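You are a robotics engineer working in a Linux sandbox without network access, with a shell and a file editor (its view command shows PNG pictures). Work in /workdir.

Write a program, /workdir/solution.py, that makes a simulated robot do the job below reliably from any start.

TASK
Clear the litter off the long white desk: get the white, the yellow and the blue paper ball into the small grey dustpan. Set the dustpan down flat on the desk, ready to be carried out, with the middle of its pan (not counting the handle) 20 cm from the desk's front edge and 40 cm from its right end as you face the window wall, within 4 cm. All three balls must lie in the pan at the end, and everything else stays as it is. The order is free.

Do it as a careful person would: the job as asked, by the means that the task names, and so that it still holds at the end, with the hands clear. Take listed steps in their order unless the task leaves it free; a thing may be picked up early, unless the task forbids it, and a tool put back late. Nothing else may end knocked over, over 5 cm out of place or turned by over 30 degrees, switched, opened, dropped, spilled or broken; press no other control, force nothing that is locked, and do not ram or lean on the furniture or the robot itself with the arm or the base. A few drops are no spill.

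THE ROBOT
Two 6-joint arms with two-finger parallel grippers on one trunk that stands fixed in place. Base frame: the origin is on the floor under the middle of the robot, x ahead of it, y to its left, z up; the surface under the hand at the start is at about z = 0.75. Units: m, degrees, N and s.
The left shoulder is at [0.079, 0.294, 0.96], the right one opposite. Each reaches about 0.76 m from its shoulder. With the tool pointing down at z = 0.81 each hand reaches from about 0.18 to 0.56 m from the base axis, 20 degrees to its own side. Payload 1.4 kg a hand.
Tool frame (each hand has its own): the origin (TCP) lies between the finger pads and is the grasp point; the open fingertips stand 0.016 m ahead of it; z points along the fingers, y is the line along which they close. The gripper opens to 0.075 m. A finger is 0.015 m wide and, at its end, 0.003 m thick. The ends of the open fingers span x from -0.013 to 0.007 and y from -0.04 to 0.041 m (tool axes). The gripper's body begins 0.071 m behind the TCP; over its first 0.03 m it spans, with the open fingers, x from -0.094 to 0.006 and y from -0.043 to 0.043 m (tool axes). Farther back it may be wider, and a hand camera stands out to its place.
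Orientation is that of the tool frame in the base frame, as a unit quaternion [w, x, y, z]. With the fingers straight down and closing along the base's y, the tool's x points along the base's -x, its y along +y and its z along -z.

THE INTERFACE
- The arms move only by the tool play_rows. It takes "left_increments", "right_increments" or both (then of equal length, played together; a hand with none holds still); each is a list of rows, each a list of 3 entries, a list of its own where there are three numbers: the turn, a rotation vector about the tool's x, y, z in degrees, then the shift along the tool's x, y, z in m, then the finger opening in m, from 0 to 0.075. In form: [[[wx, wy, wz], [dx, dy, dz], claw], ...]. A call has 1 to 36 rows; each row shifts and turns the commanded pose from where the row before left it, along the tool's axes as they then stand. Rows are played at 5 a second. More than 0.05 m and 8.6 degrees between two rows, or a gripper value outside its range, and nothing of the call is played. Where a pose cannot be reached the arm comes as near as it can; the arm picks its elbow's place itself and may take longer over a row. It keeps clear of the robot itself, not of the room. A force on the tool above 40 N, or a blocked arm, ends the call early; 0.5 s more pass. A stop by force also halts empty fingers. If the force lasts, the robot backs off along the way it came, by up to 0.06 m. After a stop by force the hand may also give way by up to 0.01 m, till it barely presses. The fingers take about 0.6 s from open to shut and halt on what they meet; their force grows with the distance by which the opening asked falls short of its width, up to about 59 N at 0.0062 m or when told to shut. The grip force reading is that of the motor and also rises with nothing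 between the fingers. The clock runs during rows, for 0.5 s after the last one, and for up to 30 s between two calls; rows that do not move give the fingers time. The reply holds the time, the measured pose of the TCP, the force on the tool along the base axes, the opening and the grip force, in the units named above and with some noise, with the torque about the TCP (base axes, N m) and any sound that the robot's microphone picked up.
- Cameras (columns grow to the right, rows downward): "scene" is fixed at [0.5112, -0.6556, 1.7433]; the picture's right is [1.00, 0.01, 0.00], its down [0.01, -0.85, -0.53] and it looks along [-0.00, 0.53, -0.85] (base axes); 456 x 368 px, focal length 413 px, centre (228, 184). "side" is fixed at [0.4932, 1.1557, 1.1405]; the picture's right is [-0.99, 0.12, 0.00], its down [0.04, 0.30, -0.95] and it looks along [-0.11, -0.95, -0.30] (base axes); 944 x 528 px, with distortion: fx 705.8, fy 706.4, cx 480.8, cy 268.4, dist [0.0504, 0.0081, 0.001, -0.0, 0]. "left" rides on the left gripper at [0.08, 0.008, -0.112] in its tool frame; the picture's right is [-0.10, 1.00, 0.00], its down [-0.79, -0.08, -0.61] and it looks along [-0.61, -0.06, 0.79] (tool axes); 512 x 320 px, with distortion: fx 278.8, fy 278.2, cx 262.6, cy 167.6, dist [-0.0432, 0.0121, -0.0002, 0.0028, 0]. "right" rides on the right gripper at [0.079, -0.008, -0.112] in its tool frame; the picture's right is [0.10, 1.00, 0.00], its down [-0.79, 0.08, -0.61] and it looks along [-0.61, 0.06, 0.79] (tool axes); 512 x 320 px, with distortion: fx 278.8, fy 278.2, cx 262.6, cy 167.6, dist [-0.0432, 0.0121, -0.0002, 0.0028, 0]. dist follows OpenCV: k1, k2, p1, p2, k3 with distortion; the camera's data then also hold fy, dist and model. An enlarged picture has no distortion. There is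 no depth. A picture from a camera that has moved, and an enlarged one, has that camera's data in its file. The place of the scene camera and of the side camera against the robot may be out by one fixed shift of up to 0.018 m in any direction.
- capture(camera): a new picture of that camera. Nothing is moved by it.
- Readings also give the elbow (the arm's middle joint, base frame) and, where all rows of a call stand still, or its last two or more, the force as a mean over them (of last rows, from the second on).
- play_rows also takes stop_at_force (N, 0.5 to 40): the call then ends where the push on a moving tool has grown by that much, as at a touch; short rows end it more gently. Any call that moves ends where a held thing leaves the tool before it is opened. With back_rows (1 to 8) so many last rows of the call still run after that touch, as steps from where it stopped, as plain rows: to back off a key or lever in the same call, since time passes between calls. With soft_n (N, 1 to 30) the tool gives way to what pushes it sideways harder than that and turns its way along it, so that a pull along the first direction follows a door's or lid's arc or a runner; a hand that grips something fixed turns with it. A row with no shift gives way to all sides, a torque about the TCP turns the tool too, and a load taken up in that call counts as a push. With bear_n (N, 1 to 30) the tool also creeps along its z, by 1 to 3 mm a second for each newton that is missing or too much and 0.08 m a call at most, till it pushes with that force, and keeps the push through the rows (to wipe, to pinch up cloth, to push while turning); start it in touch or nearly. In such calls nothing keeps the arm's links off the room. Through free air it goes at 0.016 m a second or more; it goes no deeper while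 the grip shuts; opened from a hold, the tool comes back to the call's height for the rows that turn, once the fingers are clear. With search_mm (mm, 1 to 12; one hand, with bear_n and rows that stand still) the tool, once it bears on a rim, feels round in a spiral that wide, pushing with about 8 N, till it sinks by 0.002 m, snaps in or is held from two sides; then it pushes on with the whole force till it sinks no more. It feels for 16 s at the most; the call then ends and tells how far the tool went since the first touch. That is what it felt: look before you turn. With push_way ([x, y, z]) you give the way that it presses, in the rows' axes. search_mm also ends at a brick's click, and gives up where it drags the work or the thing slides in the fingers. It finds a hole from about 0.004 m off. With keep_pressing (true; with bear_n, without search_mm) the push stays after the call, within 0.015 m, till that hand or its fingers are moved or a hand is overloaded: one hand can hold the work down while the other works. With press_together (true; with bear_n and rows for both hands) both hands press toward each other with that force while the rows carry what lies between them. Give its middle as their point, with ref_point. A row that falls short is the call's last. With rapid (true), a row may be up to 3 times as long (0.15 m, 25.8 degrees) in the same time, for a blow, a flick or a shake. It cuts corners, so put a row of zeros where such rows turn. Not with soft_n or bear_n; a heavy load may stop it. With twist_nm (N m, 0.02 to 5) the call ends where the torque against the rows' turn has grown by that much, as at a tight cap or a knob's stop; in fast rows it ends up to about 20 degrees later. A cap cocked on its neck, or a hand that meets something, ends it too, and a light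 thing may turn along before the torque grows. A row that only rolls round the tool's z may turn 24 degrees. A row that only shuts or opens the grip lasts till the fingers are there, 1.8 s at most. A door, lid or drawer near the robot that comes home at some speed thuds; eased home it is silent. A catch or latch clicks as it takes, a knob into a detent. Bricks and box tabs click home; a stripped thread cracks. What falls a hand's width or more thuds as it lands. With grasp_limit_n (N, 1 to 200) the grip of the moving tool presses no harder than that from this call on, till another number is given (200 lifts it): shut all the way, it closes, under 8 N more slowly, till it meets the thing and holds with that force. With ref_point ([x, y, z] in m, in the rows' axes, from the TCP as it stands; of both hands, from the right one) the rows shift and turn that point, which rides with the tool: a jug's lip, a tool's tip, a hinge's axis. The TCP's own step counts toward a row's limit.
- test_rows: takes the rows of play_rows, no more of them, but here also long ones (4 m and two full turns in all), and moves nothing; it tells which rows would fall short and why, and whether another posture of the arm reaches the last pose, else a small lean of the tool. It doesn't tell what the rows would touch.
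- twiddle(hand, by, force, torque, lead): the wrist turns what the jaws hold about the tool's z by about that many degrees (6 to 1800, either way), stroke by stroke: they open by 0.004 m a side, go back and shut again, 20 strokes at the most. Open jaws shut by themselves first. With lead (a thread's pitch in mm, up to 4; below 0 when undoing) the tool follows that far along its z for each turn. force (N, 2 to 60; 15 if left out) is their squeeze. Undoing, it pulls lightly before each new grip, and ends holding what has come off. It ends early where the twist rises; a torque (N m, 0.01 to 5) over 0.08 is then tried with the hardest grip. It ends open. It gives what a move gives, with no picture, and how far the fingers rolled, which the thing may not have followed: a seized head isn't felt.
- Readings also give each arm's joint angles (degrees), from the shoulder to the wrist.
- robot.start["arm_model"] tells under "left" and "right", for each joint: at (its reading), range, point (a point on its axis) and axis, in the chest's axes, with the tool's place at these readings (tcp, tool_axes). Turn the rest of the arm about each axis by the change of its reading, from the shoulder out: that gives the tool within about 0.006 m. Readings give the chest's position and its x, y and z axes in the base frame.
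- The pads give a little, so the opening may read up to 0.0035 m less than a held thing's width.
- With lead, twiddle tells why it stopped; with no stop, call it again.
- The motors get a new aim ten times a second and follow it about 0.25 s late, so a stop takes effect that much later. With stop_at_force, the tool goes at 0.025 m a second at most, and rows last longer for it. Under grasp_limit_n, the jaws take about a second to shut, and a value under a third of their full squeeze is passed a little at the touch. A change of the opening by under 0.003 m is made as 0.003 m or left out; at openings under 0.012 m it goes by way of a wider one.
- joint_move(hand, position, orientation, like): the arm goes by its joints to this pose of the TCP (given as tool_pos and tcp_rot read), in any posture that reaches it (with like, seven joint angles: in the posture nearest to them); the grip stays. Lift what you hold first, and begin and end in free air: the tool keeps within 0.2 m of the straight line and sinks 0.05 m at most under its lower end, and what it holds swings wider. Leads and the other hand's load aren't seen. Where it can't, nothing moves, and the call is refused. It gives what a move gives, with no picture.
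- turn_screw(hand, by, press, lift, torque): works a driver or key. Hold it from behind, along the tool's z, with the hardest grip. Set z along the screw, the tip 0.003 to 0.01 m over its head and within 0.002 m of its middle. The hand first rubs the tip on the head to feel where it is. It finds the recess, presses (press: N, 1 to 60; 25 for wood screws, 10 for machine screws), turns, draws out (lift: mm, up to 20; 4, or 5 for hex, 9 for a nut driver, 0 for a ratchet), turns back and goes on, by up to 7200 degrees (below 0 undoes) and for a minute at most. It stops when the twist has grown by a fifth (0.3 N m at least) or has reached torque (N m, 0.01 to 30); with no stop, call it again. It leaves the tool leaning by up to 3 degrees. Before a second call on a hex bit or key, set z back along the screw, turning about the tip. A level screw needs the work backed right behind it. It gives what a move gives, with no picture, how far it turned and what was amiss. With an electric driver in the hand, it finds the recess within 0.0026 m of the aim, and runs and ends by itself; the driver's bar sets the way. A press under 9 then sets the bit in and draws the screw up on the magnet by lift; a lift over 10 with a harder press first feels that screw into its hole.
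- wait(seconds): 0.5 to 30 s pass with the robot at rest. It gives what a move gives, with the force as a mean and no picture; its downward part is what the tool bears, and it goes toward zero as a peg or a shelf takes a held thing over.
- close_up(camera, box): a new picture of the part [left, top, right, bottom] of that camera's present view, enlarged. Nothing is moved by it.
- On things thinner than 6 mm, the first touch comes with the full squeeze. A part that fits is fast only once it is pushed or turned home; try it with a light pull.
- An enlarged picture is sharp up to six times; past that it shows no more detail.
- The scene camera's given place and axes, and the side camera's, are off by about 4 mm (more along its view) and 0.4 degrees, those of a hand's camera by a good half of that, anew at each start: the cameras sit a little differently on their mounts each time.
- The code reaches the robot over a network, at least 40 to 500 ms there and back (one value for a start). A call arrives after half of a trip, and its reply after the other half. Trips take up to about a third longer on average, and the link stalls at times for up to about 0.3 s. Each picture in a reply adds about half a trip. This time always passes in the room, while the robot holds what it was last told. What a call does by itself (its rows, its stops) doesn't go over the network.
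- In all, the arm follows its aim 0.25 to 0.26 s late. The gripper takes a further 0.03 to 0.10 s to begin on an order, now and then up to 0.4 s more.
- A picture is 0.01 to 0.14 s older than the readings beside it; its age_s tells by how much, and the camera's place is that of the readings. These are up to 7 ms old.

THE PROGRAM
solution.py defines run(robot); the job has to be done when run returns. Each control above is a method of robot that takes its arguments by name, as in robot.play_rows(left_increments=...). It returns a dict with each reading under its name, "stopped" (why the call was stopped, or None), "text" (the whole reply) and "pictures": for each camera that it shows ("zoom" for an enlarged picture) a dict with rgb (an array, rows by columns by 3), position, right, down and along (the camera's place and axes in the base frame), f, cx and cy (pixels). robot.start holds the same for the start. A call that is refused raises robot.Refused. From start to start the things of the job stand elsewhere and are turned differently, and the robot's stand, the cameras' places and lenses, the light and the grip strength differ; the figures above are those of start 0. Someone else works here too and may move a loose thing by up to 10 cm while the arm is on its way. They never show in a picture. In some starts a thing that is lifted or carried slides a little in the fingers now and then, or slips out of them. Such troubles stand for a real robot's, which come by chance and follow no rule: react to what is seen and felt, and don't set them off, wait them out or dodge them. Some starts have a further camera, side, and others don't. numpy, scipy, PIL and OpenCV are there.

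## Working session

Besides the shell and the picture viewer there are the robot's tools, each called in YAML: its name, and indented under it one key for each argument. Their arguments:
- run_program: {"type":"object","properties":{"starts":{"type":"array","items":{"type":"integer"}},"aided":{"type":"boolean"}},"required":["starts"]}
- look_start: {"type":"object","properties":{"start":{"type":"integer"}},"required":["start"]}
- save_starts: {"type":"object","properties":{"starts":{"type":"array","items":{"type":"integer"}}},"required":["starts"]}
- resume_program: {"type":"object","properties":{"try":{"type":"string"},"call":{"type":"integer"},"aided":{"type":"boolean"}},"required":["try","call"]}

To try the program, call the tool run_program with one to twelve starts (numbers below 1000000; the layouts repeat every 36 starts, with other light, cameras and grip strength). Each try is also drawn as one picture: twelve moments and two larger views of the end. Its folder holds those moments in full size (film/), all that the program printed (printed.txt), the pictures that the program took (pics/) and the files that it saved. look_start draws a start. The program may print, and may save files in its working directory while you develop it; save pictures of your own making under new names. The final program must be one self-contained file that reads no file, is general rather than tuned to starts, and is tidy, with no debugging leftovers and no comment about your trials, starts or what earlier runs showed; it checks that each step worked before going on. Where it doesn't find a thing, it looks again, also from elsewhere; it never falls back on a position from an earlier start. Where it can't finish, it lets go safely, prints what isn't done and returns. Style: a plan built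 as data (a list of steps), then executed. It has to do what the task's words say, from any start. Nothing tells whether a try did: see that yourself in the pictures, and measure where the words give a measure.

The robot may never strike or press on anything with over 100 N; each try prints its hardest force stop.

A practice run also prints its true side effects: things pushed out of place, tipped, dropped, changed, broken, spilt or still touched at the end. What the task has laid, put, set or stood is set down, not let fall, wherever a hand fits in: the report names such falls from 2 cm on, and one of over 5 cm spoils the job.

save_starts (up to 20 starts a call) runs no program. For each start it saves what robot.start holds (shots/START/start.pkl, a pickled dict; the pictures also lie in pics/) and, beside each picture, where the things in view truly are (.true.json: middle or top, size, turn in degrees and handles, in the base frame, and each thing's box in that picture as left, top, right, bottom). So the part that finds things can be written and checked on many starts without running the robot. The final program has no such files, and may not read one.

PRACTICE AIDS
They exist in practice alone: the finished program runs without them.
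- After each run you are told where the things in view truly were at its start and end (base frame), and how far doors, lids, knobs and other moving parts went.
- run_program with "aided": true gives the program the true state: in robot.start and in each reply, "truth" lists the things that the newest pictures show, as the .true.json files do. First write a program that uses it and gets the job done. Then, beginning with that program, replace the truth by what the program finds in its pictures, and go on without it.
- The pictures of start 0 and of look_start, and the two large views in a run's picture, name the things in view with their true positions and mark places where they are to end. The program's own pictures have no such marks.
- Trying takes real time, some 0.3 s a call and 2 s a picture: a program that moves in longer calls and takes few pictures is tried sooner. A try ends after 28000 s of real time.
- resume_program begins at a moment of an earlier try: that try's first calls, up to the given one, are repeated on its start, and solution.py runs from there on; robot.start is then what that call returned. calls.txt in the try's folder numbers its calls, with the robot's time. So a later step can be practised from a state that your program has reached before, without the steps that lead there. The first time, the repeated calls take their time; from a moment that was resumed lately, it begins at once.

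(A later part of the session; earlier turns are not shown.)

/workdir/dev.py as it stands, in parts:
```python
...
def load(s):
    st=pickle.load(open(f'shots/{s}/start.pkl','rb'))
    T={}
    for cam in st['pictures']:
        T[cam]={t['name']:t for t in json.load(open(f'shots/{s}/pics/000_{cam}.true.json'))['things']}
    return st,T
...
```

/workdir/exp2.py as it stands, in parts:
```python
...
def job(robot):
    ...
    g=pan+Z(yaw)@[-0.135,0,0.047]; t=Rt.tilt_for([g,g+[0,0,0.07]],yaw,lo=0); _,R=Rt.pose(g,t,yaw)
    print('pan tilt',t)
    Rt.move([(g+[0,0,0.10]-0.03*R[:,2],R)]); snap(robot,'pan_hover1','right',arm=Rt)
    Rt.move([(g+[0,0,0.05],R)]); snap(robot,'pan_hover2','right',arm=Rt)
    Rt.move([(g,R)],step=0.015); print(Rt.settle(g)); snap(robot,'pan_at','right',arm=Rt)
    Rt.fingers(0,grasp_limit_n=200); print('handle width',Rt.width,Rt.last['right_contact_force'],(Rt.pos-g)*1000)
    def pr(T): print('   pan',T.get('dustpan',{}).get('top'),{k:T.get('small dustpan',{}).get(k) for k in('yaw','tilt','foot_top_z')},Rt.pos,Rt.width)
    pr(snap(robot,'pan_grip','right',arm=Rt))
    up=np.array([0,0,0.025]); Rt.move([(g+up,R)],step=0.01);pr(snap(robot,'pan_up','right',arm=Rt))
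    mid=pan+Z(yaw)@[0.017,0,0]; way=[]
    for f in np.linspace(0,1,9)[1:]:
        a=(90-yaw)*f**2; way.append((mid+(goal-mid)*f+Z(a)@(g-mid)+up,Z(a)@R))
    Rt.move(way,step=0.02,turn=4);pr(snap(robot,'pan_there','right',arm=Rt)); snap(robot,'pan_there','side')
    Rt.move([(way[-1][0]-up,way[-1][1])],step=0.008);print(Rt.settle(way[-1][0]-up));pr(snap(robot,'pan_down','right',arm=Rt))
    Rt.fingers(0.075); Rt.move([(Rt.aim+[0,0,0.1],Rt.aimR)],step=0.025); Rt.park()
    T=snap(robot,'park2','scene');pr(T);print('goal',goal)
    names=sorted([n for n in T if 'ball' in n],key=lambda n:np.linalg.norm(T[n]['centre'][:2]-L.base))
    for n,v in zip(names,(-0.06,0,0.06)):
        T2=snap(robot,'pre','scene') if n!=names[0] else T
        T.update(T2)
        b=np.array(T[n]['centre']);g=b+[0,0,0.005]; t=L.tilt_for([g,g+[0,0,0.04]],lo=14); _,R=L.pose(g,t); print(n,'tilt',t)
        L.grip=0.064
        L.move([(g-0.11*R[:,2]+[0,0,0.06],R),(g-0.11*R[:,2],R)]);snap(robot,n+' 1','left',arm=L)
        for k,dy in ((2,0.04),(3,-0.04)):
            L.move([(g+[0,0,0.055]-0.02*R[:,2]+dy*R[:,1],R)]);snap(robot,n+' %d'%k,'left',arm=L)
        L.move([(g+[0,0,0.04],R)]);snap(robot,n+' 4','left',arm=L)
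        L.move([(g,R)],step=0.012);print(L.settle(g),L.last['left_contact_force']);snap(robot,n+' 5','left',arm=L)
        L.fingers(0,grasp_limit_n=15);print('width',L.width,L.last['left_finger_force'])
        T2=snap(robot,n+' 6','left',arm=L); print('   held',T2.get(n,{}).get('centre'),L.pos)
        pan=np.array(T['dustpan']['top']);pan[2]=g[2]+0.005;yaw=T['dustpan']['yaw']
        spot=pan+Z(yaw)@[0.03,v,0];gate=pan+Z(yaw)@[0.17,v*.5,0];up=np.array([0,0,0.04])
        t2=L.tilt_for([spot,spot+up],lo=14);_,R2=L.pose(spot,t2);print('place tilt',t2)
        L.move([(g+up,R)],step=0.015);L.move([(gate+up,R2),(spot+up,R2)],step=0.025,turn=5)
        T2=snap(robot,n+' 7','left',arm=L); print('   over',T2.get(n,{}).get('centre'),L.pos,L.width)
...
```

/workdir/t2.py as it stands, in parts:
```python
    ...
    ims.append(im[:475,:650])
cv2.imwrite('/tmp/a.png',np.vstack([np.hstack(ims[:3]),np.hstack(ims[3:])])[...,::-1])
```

run_program:
  starts: [0,32]
  aided: true

```text
start 0: the program ran to its end; ended at 128 s after 104 calls; force stops 0; side effects: none; picture: runs/005_start0/film.png
truly, at the start (base frame, m): white paper ball middle [0.48, 0.173, 0.766], turned 51.0 degrees; dustpan top [0.549, -0.102, 0.755], turned 6.0 degrees; yellow paper ball middle [0.611, 0.077, 0.766], turned -23.0 degrees; blue paper ball middle [0.628, 0.182, 0.766], turned 180.0 degrees; small dustpan middle [0.511, -0.106, 0.782], turned 6.0 degrees; long desk top top [0.57, 0.08, 0.75], turned -90.0 degrees; sponge middle [0.66, 0.31, 0.766]; yellow dust cloth middle [0.565, 0.465, 0.751], its own corners [[0.461, 0.554, 0.751], [0.474, 0.367, 0.751], [0.66, 0.385, 0.758], [0.649, 0.569, 0.751]], 96% lying open; spray cleaner trigger middle [0.696, 0.427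, 0.975], turned to -0.0 degrees (shut 0.0, open 20.0)
truly, at the end (base frame, m): white paper ball middle [0.452, -0.069, 0.77], turned -8.0 degrees; dustpan top [0.391, -0.109, 0.755], turned 95.0 degrees; yellow paper ball middle [0.328, -0.082, 0.77], turned -52.0 degrees; blue paper ball middle [0.389, -0.079, 0.77], turned 145.0 degrees; small dustpan middle [0.395, -0.146, 0.782], turned 95.0 degrees; long desk top top [0.57, 0.08, 0.75], turned -90.0 degrees; yellow dust cloth middle [0.565, 0.465, 0.751], its own corners [[0.461, 0.554, 0.751], [0.474, 0.367, 0.751], [0.66, 0.385, 0.758], [0.649, 0.569, 0.751]], 96% lying open
truly, parts that move: spray cleaner trigger turns from 0 (shut) to 20 (open) degrees: -0 at the start, -0 to -0 on the way, -0 at the end; desk fan speed dial turns from 0 (shut) to 120 (open) degrees: 0 at the start, 0 to 0 on the way, 0 at the end; desk fan vanes turns from 0 (shut) to 180 (open) degrees: 0 at the start, 0 to 0 on the way, 0 at the end; desk lamp switch slides from 0 (shut) to 2 (open) mm: -0 at the start, -0 to -0 on the way, -0 at the end
pan tilt 0
[-0.14  -0.589 -0.3  ]
handle width 0.0216 [-1.6, -2.3, 1.8] [-2.14  -1.389 -1.9  ]
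   pan [0.547, -0.089, 0.755] {'yaw': 10.0, 'tilt': 0, 'foot_top_z': [0.75, 0.814]} [ 0.413 -0.117  0.795] 0.0216
   pan [0.54, -0.091, 0.762] {'yaw': 10.0, 'tilt': 2, 'foot_top_z': [0.75, 0.83]} [ 0.408 -0.119  0.808] 0.0216
   pan [0.389, -0.111, 0.772] {'yaw': 94.0, 'tilt': 5, 'foot_top_z': [0.75, 0.853]} [ 0.394 -0.252  0.82 ] 0.0216
[-0.2 -0.2 -1.5]
   pan [0.391, -0.108, 0.757] {'yaw': 95.0, 'tilt': 1, 'foot_top_z': [0.75, 0.819]} [ 0.4   -0.252  0.795] 0.0216
   pan [0.391, -0.109, 0.755] {'yaw': 95.0, 'tilt': 0, 'foot_top_z': [0.75, 0.814]} [ 0.233 -0.518  0.969] 0.0746
goal [ 0.4  -0.1   0.75]
white paper ball tilt 14
[ 0.8  0.  -0.6] [0.2, -0.4, 2.0]
width 0.0384 5.8
   held [0.48, 0.173, 0.766] [0.479 0.172 0.768]
place tilt 18
   over [0.45, -0.073, 0.818] [ 0.45  -0.073  0.822] 0.0341
[ 0.643 -0.915  1.1  ]
   down [0.447, -0.071, 0.78] [ 0.449 -0.075  0.777] 0.023
blue paper ball tilt 26
[-1.1  0.3 -3. ] [-3.9, 0.7, -0.1]
width 0.0235 10.0
   held [0.628, 0.179, 0.766] [0.626 0.182 0.768]
place tilt 14
   over [0.392, -0.082, 0.816] [ 0.389 -0.08   0.819] 0.0238
[-0.285  0.114 -1.7  ]
   down [0.39, -0.081, 0.771] [ 0.388 -0.079  0.774] 0.0235
yellow paper ball tilt 30
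[ 1.7 -0.9  2.6] [-6.1, 2.2, 0.6]
width 0.0269 6.8
   held [0.611, 0.073, 0.766] [0.613 0.076 0.773]
place tilt 14
   over [0.328, -0.083, 0.811] [ 0.329 -0.084  0.819] 0.0257
[-0.814  0.244  0.2  ]
   down [0.326, -0.082, 0.77] [ 0.328 -0.083  0.776] 0.0245
   pan [0.391, -0.109, 0.755] {'yaw': 95.0, 'tilt': 0, 'foot_top_z': [0.75, 0.814]} [ 0.233 -0.518  0.969] 0.0746
white paper ball [0.452, -0.069, 0.77]
blue paper ball [0.389, -0.079, 0.77]
yellow paper ball [0.328, -0.082, 0.77]

start 32: the program ran to its end; ended at 122 s after 100 calls; force stops 0; side effects: none; picture: runs/005_start32/film.png
truly, at the start (base frame, m): white paper ball middle [0.587, 0.207, 0.766], turned 41.0 degrees; dustpan top [0.66, -0.142, 0.755], turned 90.0 degrees; yellow paper ball middle [0.656, 0.034, 0.766], turned 12.0 degrees; blue paper ball middle [0.721, 0.141, 0.766], turned -40.0 degrees; small dustpan middle [0.66, -0.18, 0.782], turned 90.0 degrees; long desk top top [0.62, 0.03, 0.75], turned -90.0 degrees; yellow dust cloth middle [0.615, 0.415, 0.751], its own corners [[0.511, 0.504, 0.751], [0.524, 0.317, 0.751], [0.71, 0.335, 0.758], [0.699, 0.519, 0.751]], 96% lying open
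truly, at the end (base frame, m): white paper ball middle [0.511, -0.156, 0.77], turned -34.0 degrees; dustpan top [0.455, -0.166, 0.755], turned 87.0 degrees; yellow paper ball middle [0.451, 0.009, 0.763], turned -100.0 degrees; blue paper ball middle [0.743, 0.134, 0.766], turned 65.0 degrees; small dustpan middle [0.453, -0.204, 0.782], turned 87.0 degrees; long desk top top [0.62, 0.03, 0.75], turned -90.0 degrees
truly, parts that move: desk fan vanes turns from 0 (shut) to 180 (open) degrees: 0 at the start, 0 to 0 on the way, 0 at the end; desk fan speed dial turns from 0 (shut) to 120 (open) degrees: 0 at the start, 0 to 0 on the way, 0 at the end; desk lamp switch slides from 0 (shut) to 2 (open) mm: -0 at the start, -0 to -0 on the way, -0 at the end; spray cleaner trigger turns from 0 (shut) to 20 (open) degrees: -0 at the start, -0 to -0 on the way, -0 at the end
pan tilt 24
[-1.5 -0.2 -2.4]
handle width 0.028 [4.9, 0.3, 2.0] [-0.6  0.2  1.3]
   pan [0.664, -0.142, 0.755] {'yaw': 88.0, 'tilt': 0, 'foot_top_z': [0.75, 0.814]} [ 0.659 -0.277  0.798] 0.028
   pan [0.653, -0.142, 0.755] {'yaw': 88.0, 'tilt': 0, 'foot_top_z': [0.75, 0.814]} [ 0.649 -0.278  0.8  ] 0.0276
   pan [0.466, -0.164, 0.783] {'yaw': 89.0, 'tilt': 13, 'foot_top_z': [0.75, 0.868]} [ 0.453 -0.301  0.826] 0.0248
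   resync [0.02  0.001 0.022]
[ 0.2 -1.1 -3.1]
   pan [0.456, -0.167, 0.756] {'yaw': 87.0, 'tilt': 1, 'foot_top_z': [0.749, 0.816]} [ 0.45  -0.303  0.794] 0.0288
   resync [-0.023 -0.003 -0.026]
   pan [0.455, -0.166, 0.755] {'yaw': 87.0, 'tilt': 0, 'foot_top_z': [0.75, 0.814]} [ 0.235 -0.515  0.973] 0.0748
goal [ 0.45 -0.15  0.75]
white paper ball tilt 16
[-0.3  0.6 -1.8] [-0.9, -0.8, 1.9]
width 0.0296 12.3
   held [0.586, 0.207, 0.769] [0.586 0.209 0.768]
place tilt 40
   over [0.516, -0.149, 0.838] [ 0.519 -0.139  0.819] 0.024
[1.012 0.581 0.6  ]
   down [0.51, -0.144, 0.786] [ 0.517 -0.139  0.777] 0.024
yellow paper ball tilt 44
[-0.7  0.  -1.5] [-4.4, 2.6, 1.8]
width 0.026 14.0
   held [0.645, 0.026, 0.767] [0.656 0.033 0.769]
place tilt 28
   !! stopped in row 11 (left hand): the held thing left the tool; the commanded pose is now the measured one {}
   over [0.451, 0.009, 0.763] [ 0.463 -0.055  0.82 ] 0.0
[-0.17   1.341 -1.3  ]
   down [0.451, 0.009, 0.763] [ 0.456 -0.135  0.775] 0.0
blue paper ball tilt 48
[-0.1  0.1  0.8] [-7.4, 2.6, 2.2]
   !! stopped in row 1 (left hand): the held thing left the tool; the commanded pose is now the measured one {}
width 0.0112 0.0
   held [0.743, 0.134, 0.766] [0.719 0.142 0.76 ]
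place tilt 20
   over [0.743, 0.134, 0.766] [ 0.398 -0.135  0.824] 0.0
[ 0.248 -0.299 -1.2  ]
   down [0.743, 0.134, 0.766] [ 0.397 -0.133  0.775] 0.0
   pan [0.455, -0.166, 0.755] {'yaw': 87.0, 'tilt': 0, 'foot_top_z': [0.75, 0.814]} [ 0.235 -0.515  0.973] 0.0748
white paper ball [0.511, -0.156, 0.77]
yellow paper ball [0.451, 0.009, 0.763]
blue paper ball [0.743, 0.134, 0.766]
```

```bash
cd /workdir; cat > showlog.py <<'E'
import pickle,sys,cv2,numpy as np,re
def sheet(ims,cols,out):
    H=max(i.shape[0] for i in ims);W=max(i.shape[1] for i in ims)
    ims=[cv2.copyMakeBorder(i,0,H-i.shape[0],0,W-i.shape[1],0) for i in ims]
    while len(ims)%cols: ims.append(ims[0]*0)
    cv2.imwrite(out,np.vstack([np.hstack(ims[i:i+cols]) for i in range(0,len(ims),cols)])[...,::-1])
if __name__=='__main__':
    pat,cols,sc=sys.argv[1],int(sys.argv[2]),float(sys.argv[3]);ims=[]
    for run in sys.argv[4:]:
        for e in pickle.load(open(f'{run}/log.pkl','rb')):
            if re.search(pat,e['tag']):
                im=e['pic']['rgb']; k=sc*512/max(512,im.shape[1]); im=cv2.resize(im,None,fx=k,fy=k,interpolation=cv2.INTER_AREA); cv2.putText(im,run.split('start')[-1]+' '+e['tag'],(3,12),0,0.45,(255,0,0),1); ims.append(im)
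    sheet(ims,cols,'/tmp/a.png')
E
python3 showlog.py '(yellow|blue).* [12456]|pan_(hover|at|there)' 5 0.72 runs/005_start32
```

```text
(no output)
```

View /tmp/a.png

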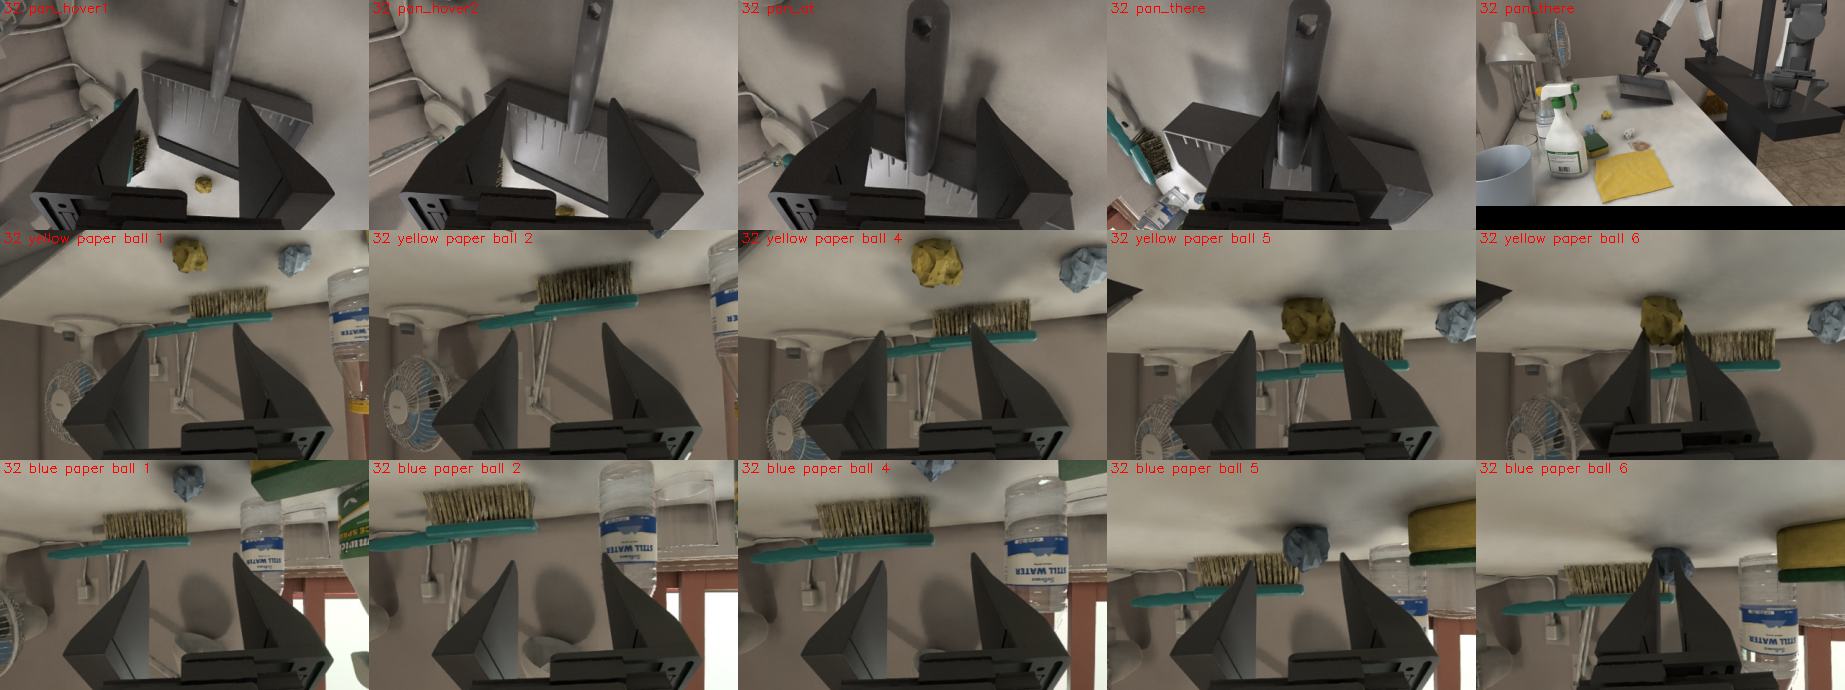

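```bash
cd /workdir; sed -i 's/g=b+\[0,0,0.005\]/g=b+[0,0,0.001]/; s/up=np.array(\[0,0,0.025\])/up=np.array([0,0,0.018])/' exp2.py; sed -i 's/L.move(\[(g+\[0,0,0.055\]-0.02\*R\[:,2\]+dy\*R\[:,1\],R)\])/L.move([(g+[0,0,0.02]-0.04*R[:,2]+dy*R[:,1],R)])/; s/L.move(\[(g+\[0,0,0.04\],R)\]);snap/L.move([(g+[0,0,0.03],R)]);snap/' exp2.py; cat kin.py exp2.py > solution.py
```

```text
(no output)
```

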